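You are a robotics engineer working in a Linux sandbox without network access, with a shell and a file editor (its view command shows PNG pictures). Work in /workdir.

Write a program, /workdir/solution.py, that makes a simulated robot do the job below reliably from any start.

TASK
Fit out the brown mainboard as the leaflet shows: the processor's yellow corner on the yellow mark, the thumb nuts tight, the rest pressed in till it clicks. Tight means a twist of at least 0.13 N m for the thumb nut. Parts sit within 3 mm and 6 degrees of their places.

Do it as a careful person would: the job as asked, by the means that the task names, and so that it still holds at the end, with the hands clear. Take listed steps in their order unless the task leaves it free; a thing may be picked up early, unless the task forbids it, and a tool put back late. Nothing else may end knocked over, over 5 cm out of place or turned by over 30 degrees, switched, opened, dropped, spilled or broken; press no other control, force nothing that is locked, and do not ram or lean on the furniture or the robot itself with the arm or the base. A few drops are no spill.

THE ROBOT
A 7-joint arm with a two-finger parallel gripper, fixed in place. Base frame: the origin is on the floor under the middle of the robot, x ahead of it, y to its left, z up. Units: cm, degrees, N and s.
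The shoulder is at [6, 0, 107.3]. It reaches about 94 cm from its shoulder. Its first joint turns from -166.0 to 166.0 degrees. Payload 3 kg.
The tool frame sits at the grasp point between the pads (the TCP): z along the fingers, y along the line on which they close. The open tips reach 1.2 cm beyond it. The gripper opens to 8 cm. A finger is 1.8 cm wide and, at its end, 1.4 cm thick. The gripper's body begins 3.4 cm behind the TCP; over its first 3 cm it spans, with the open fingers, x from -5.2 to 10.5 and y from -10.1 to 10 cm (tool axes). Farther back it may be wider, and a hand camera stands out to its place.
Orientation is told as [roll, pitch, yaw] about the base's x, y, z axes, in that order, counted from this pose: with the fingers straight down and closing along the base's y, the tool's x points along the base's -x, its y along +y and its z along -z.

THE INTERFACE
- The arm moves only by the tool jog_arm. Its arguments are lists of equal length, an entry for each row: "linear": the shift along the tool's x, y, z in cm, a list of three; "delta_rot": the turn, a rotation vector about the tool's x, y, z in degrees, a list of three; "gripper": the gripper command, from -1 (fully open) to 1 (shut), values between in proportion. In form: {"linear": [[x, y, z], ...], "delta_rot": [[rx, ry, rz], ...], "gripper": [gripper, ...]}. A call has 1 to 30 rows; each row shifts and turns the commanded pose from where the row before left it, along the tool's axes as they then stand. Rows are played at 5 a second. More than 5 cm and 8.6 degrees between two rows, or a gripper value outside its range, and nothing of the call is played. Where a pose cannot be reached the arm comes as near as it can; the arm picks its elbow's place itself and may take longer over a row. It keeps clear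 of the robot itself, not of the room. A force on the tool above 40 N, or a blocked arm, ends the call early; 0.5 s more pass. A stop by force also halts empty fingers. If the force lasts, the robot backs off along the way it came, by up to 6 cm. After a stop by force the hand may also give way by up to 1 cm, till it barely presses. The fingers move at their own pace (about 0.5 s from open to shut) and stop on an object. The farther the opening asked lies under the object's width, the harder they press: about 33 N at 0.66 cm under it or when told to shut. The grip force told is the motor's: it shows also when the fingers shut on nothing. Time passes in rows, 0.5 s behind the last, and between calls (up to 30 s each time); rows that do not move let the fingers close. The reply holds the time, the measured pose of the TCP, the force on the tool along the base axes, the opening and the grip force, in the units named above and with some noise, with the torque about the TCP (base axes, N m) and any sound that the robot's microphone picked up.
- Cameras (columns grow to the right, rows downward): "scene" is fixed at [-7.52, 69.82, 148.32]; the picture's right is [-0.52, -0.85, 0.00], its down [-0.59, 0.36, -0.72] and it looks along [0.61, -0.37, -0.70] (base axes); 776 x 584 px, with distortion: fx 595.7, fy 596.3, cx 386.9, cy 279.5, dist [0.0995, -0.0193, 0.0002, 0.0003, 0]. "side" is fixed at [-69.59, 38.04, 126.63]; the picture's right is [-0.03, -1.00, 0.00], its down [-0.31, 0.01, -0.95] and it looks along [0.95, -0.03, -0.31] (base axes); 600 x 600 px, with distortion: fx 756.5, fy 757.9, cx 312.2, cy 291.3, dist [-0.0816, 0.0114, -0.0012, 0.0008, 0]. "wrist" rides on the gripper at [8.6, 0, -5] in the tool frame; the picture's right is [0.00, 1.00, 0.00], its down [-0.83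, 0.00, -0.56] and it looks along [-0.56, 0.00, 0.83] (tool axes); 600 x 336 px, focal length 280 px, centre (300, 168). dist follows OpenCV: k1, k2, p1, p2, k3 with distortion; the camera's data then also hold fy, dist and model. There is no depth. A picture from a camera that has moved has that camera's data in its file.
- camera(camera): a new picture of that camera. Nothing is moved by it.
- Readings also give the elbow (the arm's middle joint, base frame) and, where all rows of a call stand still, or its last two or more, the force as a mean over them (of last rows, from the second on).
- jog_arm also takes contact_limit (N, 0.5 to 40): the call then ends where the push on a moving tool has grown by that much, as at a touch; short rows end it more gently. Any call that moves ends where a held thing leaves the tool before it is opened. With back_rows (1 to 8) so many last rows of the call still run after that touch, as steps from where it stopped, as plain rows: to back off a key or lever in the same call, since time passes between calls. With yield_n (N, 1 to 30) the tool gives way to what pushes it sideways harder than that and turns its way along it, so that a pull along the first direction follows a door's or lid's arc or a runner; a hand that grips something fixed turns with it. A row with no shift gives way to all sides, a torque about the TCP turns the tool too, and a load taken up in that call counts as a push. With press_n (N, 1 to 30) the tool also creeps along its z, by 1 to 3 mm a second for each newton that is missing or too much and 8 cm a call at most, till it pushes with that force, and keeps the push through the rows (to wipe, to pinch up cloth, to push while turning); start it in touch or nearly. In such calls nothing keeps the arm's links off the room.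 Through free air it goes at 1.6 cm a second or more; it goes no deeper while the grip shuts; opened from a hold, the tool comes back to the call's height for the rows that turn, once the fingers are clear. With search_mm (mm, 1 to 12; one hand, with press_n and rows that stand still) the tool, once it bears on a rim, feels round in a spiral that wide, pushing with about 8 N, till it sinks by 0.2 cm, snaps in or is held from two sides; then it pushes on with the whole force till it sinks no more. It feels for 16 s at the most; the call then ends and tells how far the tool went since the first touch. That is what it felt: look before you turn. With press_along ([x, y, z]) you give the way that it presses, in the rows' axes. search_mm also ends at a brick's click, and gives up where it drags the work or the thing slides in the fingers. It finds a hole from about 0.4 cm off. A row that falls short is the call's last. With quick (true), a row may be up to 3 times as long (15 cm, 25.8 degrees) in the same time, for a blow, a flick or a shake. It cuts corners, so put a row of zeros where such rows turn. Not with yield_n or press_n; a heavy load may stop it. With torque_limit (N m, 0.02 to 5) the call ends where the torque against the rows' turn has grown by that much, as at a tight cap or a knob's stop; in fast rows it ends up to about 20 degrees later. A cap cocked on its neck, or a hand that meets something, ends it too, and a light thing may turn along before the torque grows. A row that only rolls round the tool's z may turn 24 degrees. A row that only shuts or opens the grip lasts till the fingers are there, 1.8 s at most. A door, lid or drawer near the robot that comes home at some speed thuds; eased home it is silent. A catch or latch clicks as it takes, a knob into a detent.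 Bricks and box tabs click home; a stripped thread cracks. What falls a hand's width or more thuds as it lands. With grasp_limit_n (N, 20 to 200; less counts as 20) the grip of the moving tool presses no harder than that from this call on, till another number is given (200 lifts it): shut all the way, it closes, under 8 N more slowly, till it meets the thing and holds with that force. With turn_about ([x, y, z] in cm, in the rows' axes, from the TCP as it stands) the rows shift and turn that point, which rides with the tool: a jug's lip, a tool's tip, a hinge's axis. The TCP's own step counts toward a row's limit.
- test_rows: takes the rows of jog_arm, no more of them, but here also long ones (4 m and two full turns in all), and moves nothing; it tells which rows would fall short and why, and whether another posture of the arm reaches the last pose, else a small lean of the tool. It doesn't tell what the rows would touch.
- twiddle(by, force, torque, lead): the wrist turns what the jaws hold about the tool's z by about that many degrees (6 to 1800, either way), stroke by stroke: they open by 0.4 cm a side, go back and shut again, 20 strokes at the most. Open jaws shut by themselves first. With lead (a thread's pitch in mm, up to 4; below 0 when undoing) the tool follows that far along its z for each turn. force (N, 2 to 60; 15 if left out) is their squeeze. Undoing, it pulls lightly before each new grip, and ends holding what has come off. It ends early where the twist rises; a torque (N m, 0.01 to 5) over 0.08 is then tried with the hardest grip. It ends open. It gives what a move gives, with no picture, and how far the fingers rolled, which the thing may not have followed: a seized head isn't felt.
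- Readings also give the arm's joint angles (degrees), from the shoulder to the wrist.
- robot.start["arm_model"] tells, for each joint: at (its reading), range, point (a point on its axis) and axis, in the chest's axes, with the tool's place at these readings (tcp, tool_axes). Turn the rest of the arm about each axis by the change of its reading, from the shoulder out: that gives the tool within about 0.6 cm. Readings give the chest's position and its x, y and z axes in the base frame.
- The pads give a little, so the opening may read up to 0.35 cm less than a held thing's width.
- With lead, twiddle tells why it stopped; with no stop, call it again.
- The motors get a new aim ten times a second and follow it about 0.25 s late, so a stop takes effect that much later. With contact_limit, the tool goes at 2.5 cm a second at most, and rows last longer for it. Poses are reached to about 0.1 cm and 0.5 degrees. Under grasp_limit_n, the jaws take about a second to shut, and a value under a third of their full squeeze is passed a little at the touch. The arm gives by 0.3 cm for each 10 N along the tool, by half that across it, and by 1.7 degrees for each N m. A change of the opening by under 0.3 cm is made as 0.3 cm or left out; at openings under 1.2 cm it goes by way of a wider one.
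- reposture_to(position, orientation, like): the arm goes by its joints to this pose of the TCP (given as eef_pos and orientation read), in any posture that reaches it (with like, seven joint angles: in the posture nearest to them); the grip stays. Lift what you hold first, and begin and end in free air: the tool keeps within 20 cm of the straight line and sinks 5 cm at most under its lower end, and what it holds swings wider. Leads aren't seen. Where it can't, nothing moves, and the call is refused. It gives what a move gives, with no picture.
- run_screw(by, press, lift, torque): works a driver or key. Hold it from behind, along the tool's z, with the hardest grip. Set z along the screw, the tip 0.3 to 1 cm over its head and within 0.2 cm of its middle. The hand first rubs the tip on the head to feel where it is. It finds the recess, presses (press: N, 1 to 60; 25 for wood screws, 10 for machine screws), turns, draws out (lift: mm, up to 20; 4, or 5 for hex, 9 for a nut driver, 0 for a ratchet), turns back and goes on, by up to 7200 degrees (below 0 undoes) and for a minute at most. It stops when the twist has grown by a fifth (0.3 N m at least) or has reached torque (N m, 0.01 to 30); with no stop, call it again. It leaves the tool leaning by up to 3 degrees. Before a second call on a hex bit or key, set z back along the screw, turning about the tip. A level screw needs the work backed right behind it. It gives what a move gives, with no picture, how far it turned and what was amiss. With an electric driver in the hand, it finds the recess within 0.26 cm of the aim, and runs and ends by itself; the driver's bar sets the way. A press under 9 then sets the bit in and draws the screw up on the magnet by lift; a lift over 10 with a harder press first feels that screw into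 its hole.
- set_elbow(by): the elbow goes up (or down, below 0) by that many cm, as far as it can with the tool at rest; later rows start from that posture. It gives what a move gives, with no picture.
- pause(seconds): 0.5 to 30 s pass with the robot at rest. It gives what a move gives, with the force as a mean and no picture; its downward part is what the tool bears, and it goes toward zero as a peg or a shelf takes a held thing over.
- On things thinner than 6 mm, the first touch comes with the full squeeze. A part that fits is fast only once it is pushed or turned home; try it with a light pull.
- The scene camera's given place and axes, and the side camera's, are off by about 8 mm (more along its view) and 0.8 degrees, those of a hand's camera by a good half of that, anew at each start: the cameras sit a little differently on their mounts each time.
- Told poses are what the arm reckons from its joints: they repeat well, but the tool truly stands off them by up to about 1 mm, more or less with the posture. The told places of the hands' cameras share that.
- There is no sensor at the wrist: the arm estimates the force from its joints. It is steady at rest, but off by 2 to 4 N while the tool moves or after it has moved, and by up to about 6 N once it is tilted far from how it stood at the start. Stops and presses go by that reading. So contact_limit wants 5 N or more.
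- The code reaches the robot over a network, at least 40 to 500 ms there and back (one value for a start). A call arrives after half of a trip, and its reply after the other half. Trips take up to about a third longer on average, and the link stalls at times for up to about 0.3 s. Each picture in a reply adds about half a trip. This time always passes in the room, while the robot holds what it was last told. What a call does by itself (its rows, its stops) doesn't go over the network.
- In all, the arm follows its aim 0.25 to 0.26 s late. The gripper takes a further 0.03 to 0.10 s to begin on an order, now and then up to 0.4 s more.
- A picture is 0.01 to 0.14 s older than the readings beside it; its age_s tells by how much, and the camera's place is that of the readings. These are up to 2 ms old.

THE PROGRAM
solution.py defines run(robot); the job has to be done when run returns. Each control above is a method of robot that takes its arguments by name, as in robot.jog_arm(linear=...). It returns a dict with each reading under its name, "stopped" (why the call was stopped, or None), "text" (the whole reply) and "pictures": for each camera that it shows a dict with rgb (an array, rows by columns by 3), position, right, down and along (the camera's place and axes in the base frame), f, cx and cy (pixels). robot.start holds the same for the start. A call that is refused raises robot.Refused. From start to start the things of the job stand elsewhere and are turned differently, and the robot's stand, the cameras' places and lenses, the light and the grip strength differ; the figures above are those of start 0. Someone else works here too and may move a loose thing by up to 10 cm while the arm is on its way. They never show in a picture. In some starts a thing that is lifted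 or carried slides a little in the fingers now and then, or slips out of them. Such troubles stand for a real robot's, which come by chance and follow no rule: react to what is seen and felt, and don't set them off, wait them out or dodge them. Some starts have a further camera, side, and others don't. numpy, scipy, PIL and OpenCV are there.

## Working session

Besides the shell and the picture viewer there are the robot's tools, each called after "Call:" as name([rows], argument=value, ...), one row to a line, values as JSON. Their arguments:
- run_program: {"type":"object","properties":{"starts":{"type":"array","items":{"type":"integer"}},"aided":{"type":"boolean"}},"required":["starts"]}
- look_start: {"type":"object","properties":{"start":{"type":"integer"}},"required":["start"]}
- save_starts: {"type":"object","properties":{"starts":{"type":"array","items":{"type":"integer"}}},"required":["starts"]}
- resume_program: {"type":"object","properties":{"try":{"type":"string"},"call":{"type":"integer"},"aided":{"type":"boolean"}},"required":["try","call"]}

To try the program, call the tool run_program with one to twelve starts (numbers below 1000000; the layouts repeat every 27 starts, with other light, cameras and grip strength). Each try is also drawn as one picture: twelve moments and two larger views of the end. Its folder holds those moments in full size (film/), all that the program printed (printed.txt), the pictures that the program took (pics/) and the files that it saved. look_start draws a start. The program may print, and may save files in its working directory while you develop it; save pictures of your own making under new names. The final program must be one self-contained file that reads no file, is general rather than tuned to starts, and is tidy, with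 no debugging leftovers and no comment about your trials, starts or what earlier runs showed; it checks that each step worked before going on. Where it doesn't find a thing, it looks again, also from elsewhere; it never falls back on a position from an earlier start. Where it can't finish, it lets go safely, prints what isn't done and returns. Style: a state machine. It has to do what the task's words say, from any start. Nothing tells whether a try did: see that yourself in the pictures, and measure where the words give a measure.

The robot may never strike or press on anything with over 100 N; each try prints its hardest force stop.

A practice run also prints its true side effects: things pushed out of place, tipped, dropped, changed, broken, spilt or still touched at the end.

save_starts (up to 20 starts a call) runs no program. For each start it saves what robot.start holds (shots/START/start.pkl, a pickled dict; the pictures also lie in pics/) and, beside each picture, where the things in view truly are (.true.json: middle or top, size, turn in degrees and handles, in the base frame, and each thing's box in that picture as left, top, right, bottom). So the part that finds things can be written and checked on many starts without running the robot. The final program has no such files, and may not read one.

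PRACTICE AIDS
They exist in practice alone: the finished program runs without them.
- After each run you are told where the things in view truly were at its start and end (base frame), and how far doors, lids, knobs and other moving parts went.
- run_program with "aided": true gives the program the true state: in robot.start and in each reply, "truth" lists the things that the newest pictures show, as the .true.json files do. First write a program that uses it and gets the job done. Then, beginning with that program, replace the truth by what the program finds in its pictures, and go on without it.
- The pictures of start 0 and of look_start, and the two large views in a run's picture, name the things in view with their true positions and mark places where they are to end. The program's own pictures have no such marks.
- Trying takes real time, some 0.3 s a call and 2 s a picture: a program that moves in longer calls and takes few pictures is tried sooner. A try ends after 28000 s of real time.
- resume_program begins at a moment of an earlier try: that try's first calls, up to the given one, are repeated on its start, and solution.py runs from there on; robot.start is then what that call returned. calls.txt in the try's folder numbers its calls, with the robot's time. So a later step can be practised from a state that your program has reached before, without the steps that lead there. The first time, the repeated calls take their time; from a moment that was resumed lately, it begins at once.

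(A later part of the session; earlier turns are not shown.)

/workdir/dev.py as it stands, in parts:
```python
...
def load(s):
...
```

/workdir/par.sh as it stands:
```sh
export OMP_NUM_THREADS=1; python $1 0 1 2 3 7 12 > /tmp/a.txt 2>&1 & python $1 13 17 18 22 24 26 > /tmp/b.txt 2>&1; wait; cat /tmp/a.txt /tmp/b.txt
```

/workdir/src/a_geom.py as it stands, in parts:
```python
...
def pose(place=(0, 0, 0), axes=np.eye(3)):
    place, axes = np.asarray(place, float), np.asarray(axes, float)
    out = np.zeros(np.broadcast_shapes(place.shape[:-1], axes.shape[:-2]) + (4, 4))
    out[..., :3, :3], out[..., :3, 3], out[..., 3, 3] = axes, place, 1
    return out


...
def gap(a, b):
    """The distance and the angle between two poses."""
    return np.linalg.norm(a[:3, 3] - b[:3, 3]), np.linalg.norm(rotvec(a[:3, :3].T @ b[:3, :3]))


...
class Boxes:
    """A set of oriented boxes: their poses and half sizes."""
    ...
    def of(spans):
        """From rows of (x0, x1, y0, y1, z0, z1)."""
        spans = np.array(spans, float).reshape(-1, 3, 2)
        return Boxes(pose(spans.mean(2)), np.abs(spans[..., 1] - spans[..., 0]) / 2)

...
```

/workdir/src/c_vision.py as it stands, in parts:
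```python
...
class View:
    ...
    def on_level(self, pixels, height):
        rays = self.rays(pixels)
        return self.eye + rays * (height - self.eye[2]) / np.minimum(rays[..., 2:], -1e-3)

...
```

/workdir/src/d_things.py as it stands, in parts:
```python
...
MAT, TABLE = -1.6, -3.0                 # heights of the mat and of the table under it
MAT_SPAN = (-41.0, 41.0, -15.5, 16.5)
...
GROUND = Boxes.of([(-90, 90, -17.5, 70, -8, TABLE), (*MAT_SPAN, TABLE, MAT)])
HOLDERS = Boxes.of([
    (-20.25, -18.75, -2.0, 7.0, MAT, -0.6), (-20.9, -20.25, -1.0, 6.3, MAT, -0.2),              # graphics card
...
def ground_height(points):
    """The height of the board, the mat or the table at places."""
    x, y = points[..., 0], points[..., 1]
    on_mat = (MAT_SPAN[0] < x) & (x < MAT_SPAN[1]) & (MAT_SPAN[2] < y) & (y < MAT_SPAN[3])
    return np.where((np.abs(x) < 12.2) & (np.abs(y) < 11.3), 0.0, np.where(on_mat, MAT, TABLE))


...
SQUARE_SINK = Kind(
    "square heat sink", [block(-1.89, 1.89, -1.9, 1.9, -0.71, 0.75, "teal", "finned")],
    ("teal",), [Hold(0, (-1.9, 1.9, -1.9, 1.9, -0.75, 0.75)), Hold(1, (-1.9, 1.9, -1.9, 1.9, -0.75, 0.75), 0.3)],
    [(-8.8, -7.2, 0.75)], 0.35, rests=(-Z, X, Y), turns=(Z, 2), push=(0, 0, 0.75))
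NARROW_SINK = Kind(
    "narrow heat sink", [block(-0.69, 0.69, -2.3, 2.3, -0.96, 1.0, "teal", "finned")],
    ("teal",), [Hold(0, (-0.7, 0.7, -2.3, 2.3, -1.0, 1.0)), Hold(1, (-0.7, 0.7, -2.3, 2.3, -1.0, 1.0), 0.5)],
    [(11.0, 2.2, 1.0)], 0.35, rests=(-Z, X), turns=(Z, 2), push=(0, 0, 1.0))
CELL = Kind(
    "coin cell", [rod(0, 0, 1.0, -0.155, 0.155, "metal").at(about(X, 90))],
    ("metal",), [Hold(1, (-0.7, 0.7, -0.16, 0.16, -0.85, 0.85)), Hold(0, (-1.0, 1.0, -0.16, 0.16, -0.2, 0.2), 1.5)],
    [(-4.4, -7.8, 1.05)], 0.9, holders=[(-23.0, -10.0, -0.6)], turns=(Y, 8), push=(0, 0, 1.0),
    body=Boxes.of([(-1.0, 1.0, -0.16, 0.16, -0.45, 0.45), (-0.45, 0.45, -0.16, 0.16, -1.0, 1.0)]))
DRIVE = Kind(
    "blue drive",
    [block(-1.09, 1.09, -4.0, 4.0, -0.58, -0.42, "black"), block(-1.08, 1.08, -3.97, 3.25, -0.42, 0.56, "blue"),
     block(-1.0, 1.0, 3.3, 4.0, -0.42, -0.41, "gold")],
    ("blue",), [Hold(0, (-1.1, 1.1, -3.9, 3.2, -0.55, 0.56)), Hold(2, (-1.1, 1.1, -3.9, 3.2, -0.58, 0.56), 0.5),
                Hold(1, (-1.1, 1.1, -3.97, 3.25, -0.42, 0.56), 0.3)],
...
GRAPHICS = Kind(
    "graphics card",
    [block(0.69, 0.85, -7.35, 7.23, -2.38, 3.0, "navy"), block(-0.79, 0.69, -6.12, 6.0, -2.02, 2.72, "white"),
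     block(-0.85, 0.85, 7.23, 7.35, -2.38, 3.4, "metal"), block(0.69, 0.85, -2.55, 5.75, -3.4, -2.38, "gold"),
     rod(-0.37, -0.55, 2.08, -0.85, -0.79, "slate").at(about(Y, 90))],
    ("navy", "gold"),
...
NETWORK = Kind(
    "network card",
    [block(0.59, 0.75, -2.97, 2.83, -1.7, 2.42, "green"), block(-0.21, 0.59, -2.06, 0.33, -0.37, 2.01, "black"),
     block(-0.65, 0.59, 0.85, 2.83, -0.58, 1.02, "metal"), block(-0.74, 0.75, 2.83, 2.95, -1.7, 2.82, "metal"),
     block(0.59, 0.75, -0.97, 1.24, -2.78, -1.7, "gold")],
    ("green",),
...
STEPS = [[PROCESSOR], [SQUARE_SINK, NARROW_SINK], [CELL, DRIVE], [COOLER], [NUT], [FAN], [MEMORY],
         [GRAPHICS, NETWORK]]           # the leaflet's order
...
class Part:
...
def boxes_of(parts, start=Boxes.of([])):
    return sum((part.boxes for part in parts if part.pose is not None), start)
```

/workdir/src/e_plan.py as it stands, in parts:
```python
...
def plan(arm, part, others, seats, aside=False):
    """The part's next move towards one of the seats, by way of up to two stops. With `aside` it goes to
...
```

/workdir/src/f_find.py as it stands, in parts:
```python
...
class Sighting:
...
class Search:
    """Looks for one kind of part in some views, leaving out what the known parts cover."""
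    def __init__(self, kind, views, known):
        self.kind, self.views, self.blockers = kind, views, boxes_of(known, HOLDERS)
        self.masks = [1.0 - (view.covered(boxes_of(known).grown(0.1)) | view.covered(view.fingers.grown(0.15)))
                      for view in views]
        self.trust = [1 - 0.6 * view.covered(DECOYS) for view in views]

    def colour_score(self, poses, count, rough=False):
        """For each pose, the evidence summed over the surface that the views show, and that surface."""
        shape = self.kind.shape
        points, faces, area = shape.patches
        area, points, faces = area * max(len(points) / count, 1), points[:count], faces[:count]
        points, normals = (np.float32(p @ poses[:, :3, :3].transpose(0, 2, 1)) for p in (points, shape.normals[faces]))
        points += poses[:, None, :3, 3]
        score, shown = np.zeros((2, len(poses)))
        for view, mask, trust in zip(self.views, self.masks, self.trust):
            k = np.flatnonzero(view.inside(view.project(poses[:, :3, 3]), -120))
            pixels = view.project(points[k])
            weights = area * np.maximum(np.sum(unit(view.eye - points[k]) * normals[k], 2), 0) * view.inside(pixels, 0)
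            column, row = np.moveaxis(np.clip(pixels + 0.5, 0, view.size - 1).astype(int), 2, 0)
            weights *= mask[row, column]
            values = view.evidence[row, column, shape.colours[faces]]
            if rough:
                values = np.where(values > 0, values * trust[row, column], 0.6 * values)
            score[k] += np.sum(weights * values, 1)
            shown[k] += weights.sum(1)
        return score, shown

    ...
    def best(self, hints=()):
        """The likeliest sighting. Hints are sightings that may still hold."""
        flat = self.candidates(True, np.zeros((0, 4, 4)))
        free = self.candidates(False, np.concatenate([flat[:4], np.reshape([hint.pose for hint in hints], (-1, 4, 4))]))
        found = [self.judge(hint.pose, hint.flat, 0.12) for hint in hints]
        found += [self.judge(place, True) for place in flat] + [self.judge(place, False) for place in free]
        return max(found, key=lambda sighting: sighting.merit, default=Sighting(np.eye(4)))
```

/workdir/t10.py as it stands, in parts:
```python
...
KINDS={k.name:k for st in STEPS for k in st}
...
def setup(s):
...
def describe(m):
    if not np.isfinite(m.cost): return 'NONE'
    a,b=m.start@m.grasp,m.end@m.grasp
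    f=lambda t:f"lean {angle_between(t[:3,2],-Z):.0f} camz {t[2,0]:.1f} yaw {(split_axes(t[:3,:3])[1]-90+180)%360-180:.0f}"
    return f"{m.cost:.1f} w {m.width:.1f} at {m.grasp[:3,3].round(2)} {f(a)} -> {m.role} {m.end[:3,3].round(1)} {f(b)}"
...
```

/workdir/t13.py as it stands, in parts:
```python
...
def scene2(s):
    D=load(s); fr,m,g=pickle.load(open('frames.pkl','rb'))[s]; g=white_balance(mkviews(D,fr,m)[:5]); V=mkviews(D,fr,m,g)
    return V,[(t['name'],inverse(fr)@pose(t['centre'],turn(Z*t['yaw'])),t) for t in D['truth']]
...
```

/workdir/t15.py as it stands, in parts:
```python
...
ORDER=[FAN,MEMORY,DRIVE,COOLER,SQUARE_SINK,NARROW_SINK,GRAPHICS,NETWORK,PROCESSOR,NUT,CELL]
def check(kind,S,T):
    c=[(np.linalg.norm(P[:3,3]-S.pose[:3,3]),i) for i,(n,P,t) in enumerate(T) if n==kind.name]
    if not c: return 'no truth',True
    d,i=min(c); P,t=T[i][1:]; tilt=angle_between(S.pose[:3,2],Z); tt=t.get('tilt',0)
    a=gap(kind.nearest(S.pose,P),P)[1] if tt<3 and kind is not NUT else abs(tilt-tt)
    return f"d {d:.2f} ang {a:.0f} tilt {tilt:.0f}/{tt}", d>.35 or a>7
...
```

```bash
cd /workdir && python - <<'EOF'
p='/workdir/src/f_find.py'; s=open(p).read()
s=s.replace('''            weights *= mask[row, column]
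''','''            weights *= mask[row, column] * ~((points[k, :, 2] < MAT - 0.4) & (ground_height(view.on_level(pixels, MAT)) > TABLE))
''')
s=s.replace("views, boxes_of(known, HOLDERS)","views, boxes_of(known, HOLDERS + SHEET)")
s=s.replace("key=lambda sighting: sighting.merit, default","key=lambda sighting: sighting.merit + sighting.sure, default")
open(p,'w').write(s)
p='/workdir/src/d_things.py'; s=open(p).read()
s=s.replace('''HOLDERS = Boxes''','''SHEET = Boxes.of([(*MAT_SPAN, MAT - 0.4, MAT - 0.1)])    # the mat as it hides what lies beside it
HOLDERS = Boxes''',1)
open(p,'w').write(s)
EOF
cat > t18.py <<'EOF'
from t15 import *
for s in map(int,sys.argv[1:]):
    A,T=scene2(s); V=[v for v in A if v.tag in 'LR']; known=[]; out=[]
    for kind in ORDER:
        for _ in kind.seats:
            hints=[Sighting(pose(h),True) for h in kind.holders if all(gap(pose(h),p.pose)[0]>1 for p in known)]
            S=Search(kind,V,known).best(hints)
            C=[v for v in A if v.tag==kind.name]
            if not S.sure or not S.flat or kind.shape.finned.any():
                S=Search(kind,C+V[:3] if kind in(SQUARE_SINK,NARROW_SINK,GRAPHICS,NETWORK,DRIVE,CELL) else C+V[3:],known).best([S]+hints)
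            txt,bad=check(kind,S,T)
            if bad or not S.sure: print(s,f"{kind.name:17} sup {S.support:.2f} col {S.colour:.2f} m {S.merit:.2f}",S.pose[:3,3].round(1),'flat' if S.flat else 'free',txt,'BAD' if bad else '','' if S.sure else 'UNSURE')
            if not S.sure and kind.holders: S=hints[0]
            known.append(Part(kind,S.pose)); out.append((kind.name,S.pose,S.flat))
    pickle.dump(out,open(f'found{s}.pkl','wb'))
EOF
sh par.sh t18.py
cat > t19.py <<'EOF'
from t10 import *
for s in map(int,sys.argv[1:]):
    arm,T=setup(s); parts=[Part(KINDS[n],P) for n,P,f in pickle.load(open(f'found{s}.pkl','rb'))]
    for st in STEPS:
        for p in [p for p in parts if p.kind in st]:
            seats=[s for s in p.kind.seats if not any(q.seat==s for q in parts)]
            for n in range(3):
                t=time.time(); m=plan(arm,p,[q for q in parts if q is not p],seats)
                if m.cost>3.5 or n: print(s,p.kind.name,p.pose[:3,3].round(1),p.pose[2,:3].round(1),describe(m),round(time.time()-t,1))
                if m.role in('seat',''): break
                p.pose=m.end
            p.seat=min(seats,key=lambda s:np.linalg.norm(s-m.end[:3,3])) if np.isfinite(m.cost) else seats[0]; p.pose=pose(p.seat)
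EOF
sh par.sh t19.py
```

```text
1 graphics card     sup 0.53 col 0.73 m 1.81 [-20.4   8.3   0.1] free d 0.64 ang 2 tilt 72/74 BAD 
17 narrow heat sink  sup 0.73 col 0.89 m 2.08 [-42.3  11.5  -2.2] flat d 0.46 ang 0 tilt 90/90 BAD 
0 narrow heat sink [-42.5   3.   -2.3] [-1.  0.  0.] 17.0 w 4.6 at [-0.92  0.   -0.25] lean 0 camz 0.0 yaw 83 -> spot [-37.    9.   -0.9] lean 0 camz 0.0 yaw -60 1.8
0 narrow heat sink [-37.    9.   -0.9] [-1.  0.  0.] 9.8 w 4.6 at [-0.77  0.    1.26] lean 60 camz 0.9 yaw 120 -> seat [11.   2.2  1. ] lean 30 camz -0.5 yaw -90 3.7
0 coin cell [-22.9 -10.1  -0.6] [ 0. -0.  1.] NONE 0.3
0 memory stick [29.  13.3  0.2] [ 0. -0.  1.] NONE 1.8
0 memory stick [29.   9.3  0.2] [ 0. -0.  1.] 5.2 w 0.6 at [-3.78  0.    1.93] lean 30 camz 0.5 yaw 90 -> seat [ 4.2 -8.3  1.8] lean 30 camz 0.5 yaw 90 0.6
0 network card [-35.7  -8.5  -0.8] [-1.  0. -0.] NONE 1.9
1 graphics card [-20.4   8.3   0.1] [ 1.  -0.1  0.3] 21.5 w 6.4 at [ 1.46 -1.78 -0.2 ] lean 32 camz -0.4 yaw -17 -> spot [-31.   -7.    5.8] lean 60 camz 0.9 yaw 60 3.3
1 graphics card [-31.   -7.    5.8] [ 0. -1.  0.] 7.0 w 1.6 at [ 0.02 -4.6   1.68] lean 60 camz 0.9 yaw 150 -> seat [-6.3  3.2  3.4] lean 30 camz -0.5 yaw 0 0.1
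1 network card [-36.2  11.2  -0.8] [-1.  0.  0.] NONE 1.9
2 narrow heat sink [-43.    3.5  -2.3] [ 1. -0.  0.] 20.6 w 4.6 at [-0.92  0.   -0.5 ] lean 0 camz 0.0 yaw 69 -> spot [-37.    3.   -0.9] lean 0 camz 0.0 yaw 120 3.8
2 narrow heat sink [-37.    3.   -0.9] [-1.  0.  0.] 12.6 w 4.6 at [-1.09  0.    0.9 ] lean 30 camz -0.5 yaw 120 -> spot [-37.    3.   -0.6] lean 60 camz 0.9 yaw 120 5.3
2 narrow heat sink [-37.    3.   -0.6] [0. 0. 1.] 0.1 w 1.4 at [0.   0.   0.55] lean 0 camz 0.0 yaw 30 -> seat [11.   2.2  1. ] lean 0 camz 0.0 yaw 0 0.2
2 coin cell [-22.9  -9.9  -0.6] [ 0. -0.  1.] NONE 0.3
2 network card [-25.4  -4.8  -0.8] [-1.  0. -0.] NONE 1.7
3 network card [-28.   11.2  -0.9] [-1.  0. -0.] NONE 1.8
7 memory stick [29.  13.3  0.2] [0. 0. 1.] NONE 1.9
7 graphics card [-21.6   5.2   0.3] [ 1.  -0.1 -0.2] 19.3 w 5.4 at [ 0.91 -4.1   0.31] lean 34 camz -0.5 yaw 29 -> spot [-35.    5.    5.8] lean 53 camz 0.8 yaw 150 2.7
7 graphics card [-35.    5.    5.8] [ 0. -1.  0.] 7.4 w 1.6 at [ 0.02 -4.6   1.68] lean 60 camz -0.9 yaw 60 -> seat [-6.3  3.2  3.4] lean 30 camz 0.5 yaw -180 0.1
7 network card [-39.   -9.9  -0.8] [-1.  0.  0.] NONE 1.7
12 graphics card [-21.5   6.8   0.4] [ 1.  -0.  -0.1] 19.4 w 6.4 at [ 0.8   0.64 -0.2 ] lean 29 camz -0.5 yaw 10 -> spot [-33.   -1.    5.8] lean 60 camz 0.9 yaw 60 2.4
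12 graphics card [-33.   -1.    5.8] [ 0. -1.  0.] 7.4 w 1.6 at [ 0.02 -4.6   2.18] lean 60 camz 0.9 yaw 150 -> seat [-6.3  3.2  3.4] lean 30 camz -0.5 yaw 0 0.1
12 network card [-25.7  13.3  -0.8] [-1.  0.  0.] NONE 1.7
13 coin cell [-23.   -9.9  -0.6] [ 0. -0.  1.] NONE 0.3
13 network card [-26.8   4.9  -0.3] [ 1.  -0.   0.3] 10.0 w 5.9 at [ 0.79 -0.01  1.04] lean 29 camz -0.5 yaw 61 -> holder [-26.2   2.4   1.2] lean 45 camz 0.7 yaw -90 2.1
13 network card [-26.2   2.4   1.2] [0. 0. 1.] 0.6 w 1.0 at [ 0.27 -0.31  1.4 ] lean 0 camz 0.0 yaw 0 -> seat [-11.5   7.6   2.8] lean 0 camz 0.0 yaw 0 0.1
17 narrow heat sink [-42.3  11.5  -2.2] [-1.  0. -0.] 18.1 w 4.6 at [-0.92  0.   -0.25] lean 0 camz -0.0 yaw 92 -> spot [-31.  -13.   -0.9] lean 0 camz 0.0 yaw -30 1.8
17 narrow heat sink [-31.  -13.   -0.9] [-1.  0.  0.] 9.7 w 4.6 at [-0.77  0.    1.26] lean 60 camz 0.9 yaw 150 -> seat [11.   2.2  1. ] lean 30 camz -0.5 yaw -90 2.7
17 coin cell [-22.8 -10.1  -0.6] [0. 0. 1.] NONE 0.3
17 network card [-38.4  -7.8  -0.8] [-1.  0.  0.] NONE 1.8
18 thumb nut [42.8 -2.6 -1.5] [-0.1  0.8  0.6] NONE 2.8
18 memory stick [29.  13.4  0.2] [ 0. -0.  1.] 7.5 w 0.6 at [-6.19  0.    2.22] lean 30 camz 0.5 yaw 90 -> seat [ 4.2 -8.3  1.8] lean 30 camz 0.5 yaw 90 0.8
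18 network card [-30.9   6.4  -0.9] [-1.  0. -0.] NONE 1.8
22 coin cell [-23.2 -10.   -0.6] [-0. -0.  1.] NONE 0.0
22 graphics card [-20.4  -8.2   0.2] [0.9 0.  0.5] NONE 1.2
22 network card [-36.7  -3.4  -0.9] [-1.  0. -0.] NONE 1.6
24 coin cell [-23.2  -9.9  -0.6] [-0. -0.  1.] NONE 0.0
24 memory stick [29.  13.2  0.2] [0. 0. 1.] NONE 2.1
24 graphics card [-21.4  -8.6   0.6] [0.8 0.1 0.6] NONE 1.6
24 network card [-30.4   7.7  -1.1] [1.  0.1 0. ] 21.7 w 5.2 at [ 1.45 -0.32 -0.18] lean 51 camz 0.8 yaw 117 -> spot [-37.   -5.    1.4] lean 45 camz -0.7 yaw 0 3.1
24 network card [-37.   -5.    1.4] [ 0. -1.  0.] 6.5 w 1.0 at [ 0.27 -0.74  2.19] lean 60 camz 0.9 yaw -90 -> seat [-11.5   7.6   2.8] lean 30 camz -0.5 yaw 0 0.4
26 graphics card [-19.9  -6.6  -0.7] [-1.  0.  0.] 19.5 w 4.7 at [-1.09 -1.33  0.35] lean 38 camz 0.6 yaw 41 -> spot [-19.   -7.    5.8] lean 53 camz -0.8 yaw 150 1.9
26 graphics card [-19.   -7.    5.8] [ 0. -1.  0.] 7.2 w 1.6 at [ 0.02 -4.6   1.68] lean 60 camz 0.9 yaw -120 -> seat [-6.3  3.2  3.4] lean 30 camz -0.5 yaw 0 0.1
26 network card [-39.   -0.6  -0.8] [-1.  0.  0.] NONE 1.6
```

```bash
cd /workdir; ls; wc -l src/*; cat build.sh; cat src/a_geom.py src/b_arm.py
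```

```text
__pycache__
ba.py
ba5.npy
board1.pkl
build.sh
cal.pkl
dev.py
e1.py
e2.py
e3.py
e4.py
found0.pkl
found1.pkl
found12.pkl
found13.pkl
found17.pkl
found18.pkl
found2.pkl
found22.pkl
found24.pkl
found26.pkl
found3.pkl
found7.pkl
frames.pkl
frames2.pkl
frames3.pkl
hand.py
meas.py
models0.py
mont.py
par.sh
pics
runs
shots
sift_cal.py
solution.py
src
start0
sv.py
t1.py
t10.py
t11.py
t12.py
t13.py
t14.py
t15.py
t16.py
t17.py
t18.py
t19.py
t2.py
t3.py
t4.py
t5.py
t6.py
t7.py
t8.py
t9.py
tab.py
view
xlib.py
  135 src/a_geom.py
  161 src/b_arm.py
  293 src/c_vision.py
  218 src/d_things.py
  273 src/e_plan.py
  200 src/f_find.py
  203 src/g_job.py
   60 src/z_dev.py
 1543 total
#!/bin/sh
cd /workdir; if [ "$1" = final ]; then cat src/[a-y]_*.py > solution.py; else cat src/[a-z]_*.py > solution.py; fi; python -m py_compile solution.py && wc -l solution.py
"""Fit out the mainboard as its leaflet shows.

Lengths are in cm and angles in degrees. A pose is a 4 x 4 matrix. Unless said otherwise, places are
in the board's frame: origin in the middle of the board's top face, y towards its ports, z up.
"""
import dataclasses
import functools
import itertools
from dataclasses import dataclass, field

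import cv2
import numpy as np
from scipy.spatial import ConvexHull
from scipy.spatial.transform import Rotation

cv2.setNumThreads(1)
RANDOM = np.random.default_rng(0)

# ---------------------------------------------------------------------------------------------
# Geometry
# ---------------------------------------------------------------------------------------------

X, Y, Z = np.eye(3)
DOWN = np.diag([-1.0, 1.0, -1.0])       # the tool's axes at orientation [0, 0, 0]


def unit(v):
    return v / np.maximum(np.linalg.norm(v, axis=-1, keepdims=True), 1e-9)


def turn(vector):
    """The rotation matrix (or matrices) of a rotation vector in degrees."""
    return Rotation.from_rotvec(np.asarray(vector, float), degrees=True).as_matrix()


def rotvec(matrix):
    return Rotation.from_matrix(matrix).as_rotvec(degrees=True)


def pose(place=(0, 0, 0), axes=np.eye(3)):
    place, axes = np.asarray(place, float), np.asarray(axes, float)
    out = np.zeros(np.broadcast_shapes(place.shape[:-1], axes.shape[:-2]) + (4, 4))
    out[..., :3, :3], out[..., :3, 3], out[..., 3, 3] = axes, place, 1
    return out


def inverse(t):
    return np.linalg.inv(t)


def apply(t, points):
    return np.asarray(points, float) @ t[:3, :3].T + t[:3, 3]


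def shifted(t, by):
    return pose(t[..., :3, 3] + by, t[..., :3, :3])


def angle_between(a, b):
    return np.degrees(np.arccos(np.clip(np.sum(unit(a) * unit(b), axis=-1), -1, 1)))


def gap(a, b):
    """The distance and the angle between two poses."""
    return np.linalg.norm(a[:3, 3] - b[:3, 3]), np.linalg.norm(rotvec(a[:3, :3].T @ b[:3, :3]))


def swing(a, b):
    """The shortest turn that takes direction a to direction b, as a rotation vector."""
    return unit(np.cross(a, b)) * angle_between(a, b)[..., None]


def heading(v):
    return np.degrees(np.arctan2(v[..., 1], v[..., 0]))


def tool_axes(yaw, tilt=0.0):
    """Fingers down and the camera on the -y side, tilted so as to raise the camera, then turned."""
    return turn(Z * (yaw + 90)) @ turn(Y * tilt) @ DOWN


@dataclass
class Boxes:
    """A set of oriented boxes: their poses and half sizes."""
    poses: np.ndarray
    halves: np.ndarray

    @staticmethod
    def of(spans):
        """From rows of (x0, x1, y0, y1, z0, z1)."""
        spans = np.array(spans, float).reshape(-1, 3, 2)
        return Boxes(pose(spans.mean(2)), np.abs(spans[..., 1] - spans[..., 0]) / 2)

    def at(self, t):
        """The boxes moved by one pose, or by each of several."""
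        moved = (t.reshape(-1, 1, 4, 4) @ self.poses).reshape(-1, 4, 4)
        return Boxes(moved, np.tile(self.halves, (len(moved) // max(len(self.halves), 1), 1)))

    def __add__(self, other):
        return Boxes(np.concatenate([self.poses, other.poses]), np.concatenate([self.halves, other.halves]))

    def corners(self):
        signs = np.array(list(itertools.product((-1, 1), repeat=3)))
        local = self.halves[:, None] * signs
        return (local @ self.poses[:, :3, :3].transpose(0, 2, 1) + self.poses[:, None, :3, 3]).reshape(-1, 3)

    def grown(self, by):
        return Boxes(self.poses, np.maximum(self.halves + by, 1e-3))

    def cast(self, origin, rays):
        """For each ray, how many of its lengths away it first meets a box."""
        axes = self.poses[:, :3, :3]
        start = ((origin - self.poses[:, None, :3, 3]) @ axes).astype(np.float32)
        slope = (rays.reshape(-1, 3) @ axes + 1e-9).astype(np.float32)
        middle, half = -start / slope, self.halves[:, None].astype(np.float32) / np.abs(slope)
        near, far = (middle - half).max(2), (middle + half).min(2)
        return np.where((near < far) & (far > 0), near, np.inf).min(0, initial=np.inf).reshape(rays.shape[:-1])

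    def room(self, other, most=3.0):
        """For each box, its distance to the other boxes by separating axes; below 0 they overlap."""
        out = np.full(len(self.halves), most)
        reach_a, reach_b = ((np.abs(b.poses[:, :3, :3]) @ b.halves[..., None])[..., 0] for b in (self, other))
        apart = np.abs(self.poses[:, None, :3, 3] - other.poses[None, :, :3, 3]) - reach_a[:, None] - reach_b
        i, j = np.nonzero(apart.max(2) < most)
        if len(i):
            a, b = (t[:, :3, :3].transpose(0, 2, 1) for t in (self.poses[i], other.poses[j]))
            crossed = np.cross(a[:, :, None], b[:, None]).reshape(-1, 9, 3)
            axes = unit(np.concatenate([a, b, crossed], 1))
            between = np.abs(axes @ (self.poses[i, :3, 3] - other.poses[j, :3, 3])[..., None])
            for rows, half in ((a, self.halves[i]), (b, other.halves[j])):
                between = between - np.abs(axes @ rows.transpose(0, 2, 1)) @ half[..., None]
            between = np.where(np.linalg.norm(axes, axis=2) > 0.99, between[..., 0], -np.inf)
            np.minimum.at(out, i, between.max(1))
        return out


# ---------------------------------------------------------------------------------------------
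# The arm
# ---------------------------------------------------------------------------------------------

CAMERA_MOUNT = pose([8.62, 0.0, -5.04], np.array([[0, 1, 0], [-0.8268, 0, -0.5626], [-0.5626, 0, 0.8268]]).T)
FULL_OPENING = 8.0
TIP = 1.2                               # how far the finger tips reach beyond the TCP


def finger_boxes(opening, widest=0.0):
    """The fingers at an opening, or all that they sweep between it and a wider one."""
    near, far = opening / 2, max(opening, widest) / 2
    return Boxes.of([(-w, w, side * (near + a), side * (far + b), z0, z1) for side in (1, -1)
                     for w, a, b, z0, z1 in ((0.9, 0, 1.4, -0.7, TIP), (1.0, 0.8, 2.0, -1.7, -0.7),
                                             (1.1, 1.2, 2.65, -3.4, -1.7))])


HAND_BOXES = Boxes.of([
    (-2.1, 2.1, -10.2, 10.2, -5.5, -3.4), (-2.7, 2.7, -10.2, 10.2, -10.5, -5.5),      # body
    (-5.25, -2.7, -2.5, 2.5, -8.0, -4.1), (2.7, 8.0, -0.7, 0.7, -9.8, -6.4),          # back block, stalk
    (-4.5, 4.5, -9.0, 4.5, -15.0, -10.5), (-5.0, 5.0, -5.0, 5.0, -27.0, -15.0),       # flange, wrist
]) + Boxes.of([(-1.3, 1.3, -1.3, 1.3, -2.4, 0.0)]).at(CAMERA_MOUNT)


class Kinematics:
    """Inverse kinematics from the arm's model, for many poses at once (base frame)."""

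    def __init__(self, start):
        model = start["arm_model"]
        chest = pose(start["chest position"], np.array(start["chest axes"]).T)
        self.at = np.array(model["at"], float)
        self.low, self.high = np.array(model["range"], float).T + [[5], [-5]]
        self.low[3] = 36.0              # straighter than this, the elbow gains no reach
        self.points = apply(chest, model["point"])
        self.axes = unit(np.array(model["axis"]) @ chest[:3, :3].T)
        self.tool = chest @ pose(model["tcp"], turn(rotvec(np.array(model["tool_axes"]).T)))
        self.shoulder = self.points[0]

    def forward(self, joints):
        """The tool's poses, and each joint's point and axis."""
        t = np.tile(np.eye(4), (len(joints), 1, 1))
        points, axes = [], []
        for k, (point, axis) in enumerate(zip(self.points, self.axes)):
            points.append(t[:, :3, :3] @ point + t[:, :3, 3])
            axes.append(t[:, :3, :3] @ axis)
            r = turn((joints[:, k] - self.at[k])[:, None] * axis)
            t = t @ pose(point - r @ point, r)
        return t @ self.tool, np.stack(points, 1), np.stack(axes, 1)

    def solve(self, tools):
        """Joint angles with the elbow up, whether they reach the poses, and the joints' points."""
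        azimuth = heading(tools[:, :3, 3] - self.shoulder)
        roll = (azimuth - split_axes(tools[:, :3, :3])[1] + 225) % 360 - 225
        joints = np.tile([0, 30.0, 0, 100, 0, 50, 0], (len(tools), 1))
        joints[:, 0], joints[:, 6] = azimuth, roll
        for step in range(22):
            reached, points, axes = self.forward(joints)
            error = np.c_[tools[:, :3, 3] - reached[:, :3, 3],
                          20 * np.radians(rotvec(tools[:, :3, :3] @ reached[:, :3, :3].transpose(0, 2, 1)))]
            jacobian = np.concatenate([np.cross(axes, reached[:, None, :3, 3] - points), 20 * axes], 2)
            jacobian = jacobian * np.array([1, 1, 0.5, 1, 1, 1, 1])[:, None]
            square = jacobian.transpose(0, 2, 1) @ jacobian + np.eye(6) * (20.0 if step < 4 else 0.5)
            change = np.degrees(jacobian @ np.linalg.solve(square, error[..., None]))[..., 0]
            change *= [1, 1, 0.5, 1, 1, 1, 1] / np.maximum(1, np.abs(change).max(1, keepdims=True) / 25)
            joints = np.clip(joints + change, self.low, self.high)
        return joints, np.linalg.norm(error, axis=1) < 0.1, points


def split_axes(axes):
    """Tool axes as a lean from straight down (rotation vector) that follows a yaw."""
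    lean = swing(np.broadcast_to(-Z, axes[..., 2].shape), axes[..., 2])
    upright = np.swapaxes(turn(lean), -1, -2) @ axes
    return lean, heading(-upright[..., 0])


class Arm:
    """Moves the tool to poses in the board's frame and keeps the latest readings. Every move is counted
    from the measured pose, so that it also makes up for what the move before it missed."""

    def __init__(self, robot):
        self.robot = robot
        self.kinematics = Kinematics(robot.start)
        self.frame = np.eye(4)          # the board's frame in the base frame
        self.mount = np.eye(4)          # the true wrist camera in the told one
        self.gains = np.ones(3)         # its white balance
        self.bias = np.zeros(3)         # what the TCP's reading lacks against the camera's
        self.opening = FULL_OPENING
        self.reply = robot.start
        self.clicked = False

    @property
    def tool(self):
        axes = Rotation.from_euler("xyz", self.reply["orientation"], degrees=True).as_matrix() @ DOWN
        return inverse(self.frame) @ pose(np.array(self.reply["eef_pos"]) + self.bias, axes)

    @property
    def shoulder(self):
        return apply(inverse(self.frame), self.kinematics.shoulder)

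    @property
    def width(self):
        return self.reply["grip_width"]

    @property
    def force(self):
        return np.array(self.reply["contact_force"]) @ self.frame[:3, :3]

    def call(self, name, **arguments):
        self.reply = getattr(self.robot, name)(**arguments)
        self.clicked |= "click" in self.reply["text"]
        return self.reply["stopped"]

    def solve(self, tools):
        joints, reached, points = self.kinematics.solve(self.frame @ tools.reshape(-1, 4, 4))
        return joints, reached, apply(inverse(self.frame), points)

    def line(self, start, end, step=4.5, angle=8.0):
        """Poses from start to end, turning the way that the last joint's range allows."""
        ends = np.array([start, end])
        lean, yaw = split_axes(ends[:, :3, :3])
        if gap(start, end)[1] < 20:
            yaw[1] = yaw[0] + (yaw[1] - yaw[0] + 180) % 360 - 180
        else:
            azimuth = heading(ends[:, :3, 3] - self.shoulder)
            azimuth[1] = azimuth[0] + (azimuth[1] - azimuth[0] + 180) % 360 - 180
            yaw += 360 * np.round((azimuth - self.solve(ends)[0][:, 6] - yaw) / 360)
        turned = 1.12 * np.hypot(np.linalg.norm(lean[1] - lean[0]), yaw[1] - yaw[0])
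        count = max(1, int(np.ceil(max(gap(start, end)[0] / step, turned / angle) - 1e-6)))
        s = np.arange(1, count + 1)[:, None] / count
        axes = turn(lean[0] + s * (lean[1] - lean[0])) @ turn(Z * (yaw[0] + s * (yaw[1] - yaw[0]))) @ DOWN
        return list(pose(start[:3, 3] + s * (end[:3, 3] - start[:3, 3]), axes))

    def play(self, poses, **options):
        """Runs through the poses, one a row. Returns why the arm stopped early, or None."""
        poses = np.array([self.tool] + poses)
        steps = inverse(poses[:-1]) @ poses[1:]
        command = float(np.clip(1 - 2 * self.opening / FULL_OPENING, -1, 1))
        for rows in np.split(steps, range(30, len(steps), 30)):
            if self.call("jog_arm", linear=rows[:, :3, 3].round(5).tolist(), gripper=[command] * len(rows),
                         delta_rot=rotvec(rows[:, :3, :3]).round(4).tolist(), **options):
                break
        return self.reply["stopped"]

    def move(self, end, step=4.5, rest=1, **options):
        return self.play(self.line(self.tool, end, step) + [end] * rest, **options)

    def set_fingers(self, opening, rest=1, **options):
        self.opening = opening
        return self.play([self.tool] * (1 + rest), **options)

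    def look(self):
        """The wrist camera's view. Its told place is finer than the TCP's reading, and sets that right."""
        data = self.robot.camera(camera="wrist")["pictures"]["wrist"]
        self.bias = (told_pose(data) @ inverse(CAMERA_MOUNT))[:3, 3] - self.reply["eef_pos"]
        camera = inverse(self.frame) @ told_pose(data) @ self.mount
        return View(data, camera, self.gains, finger_boxes(self.width).grown(0.1).at(self.tool))


def told_pose(data):
    return pose(data["position"], turn(rotvec(np.array([data["right"], data["down"], data["along"]]).T)))
```

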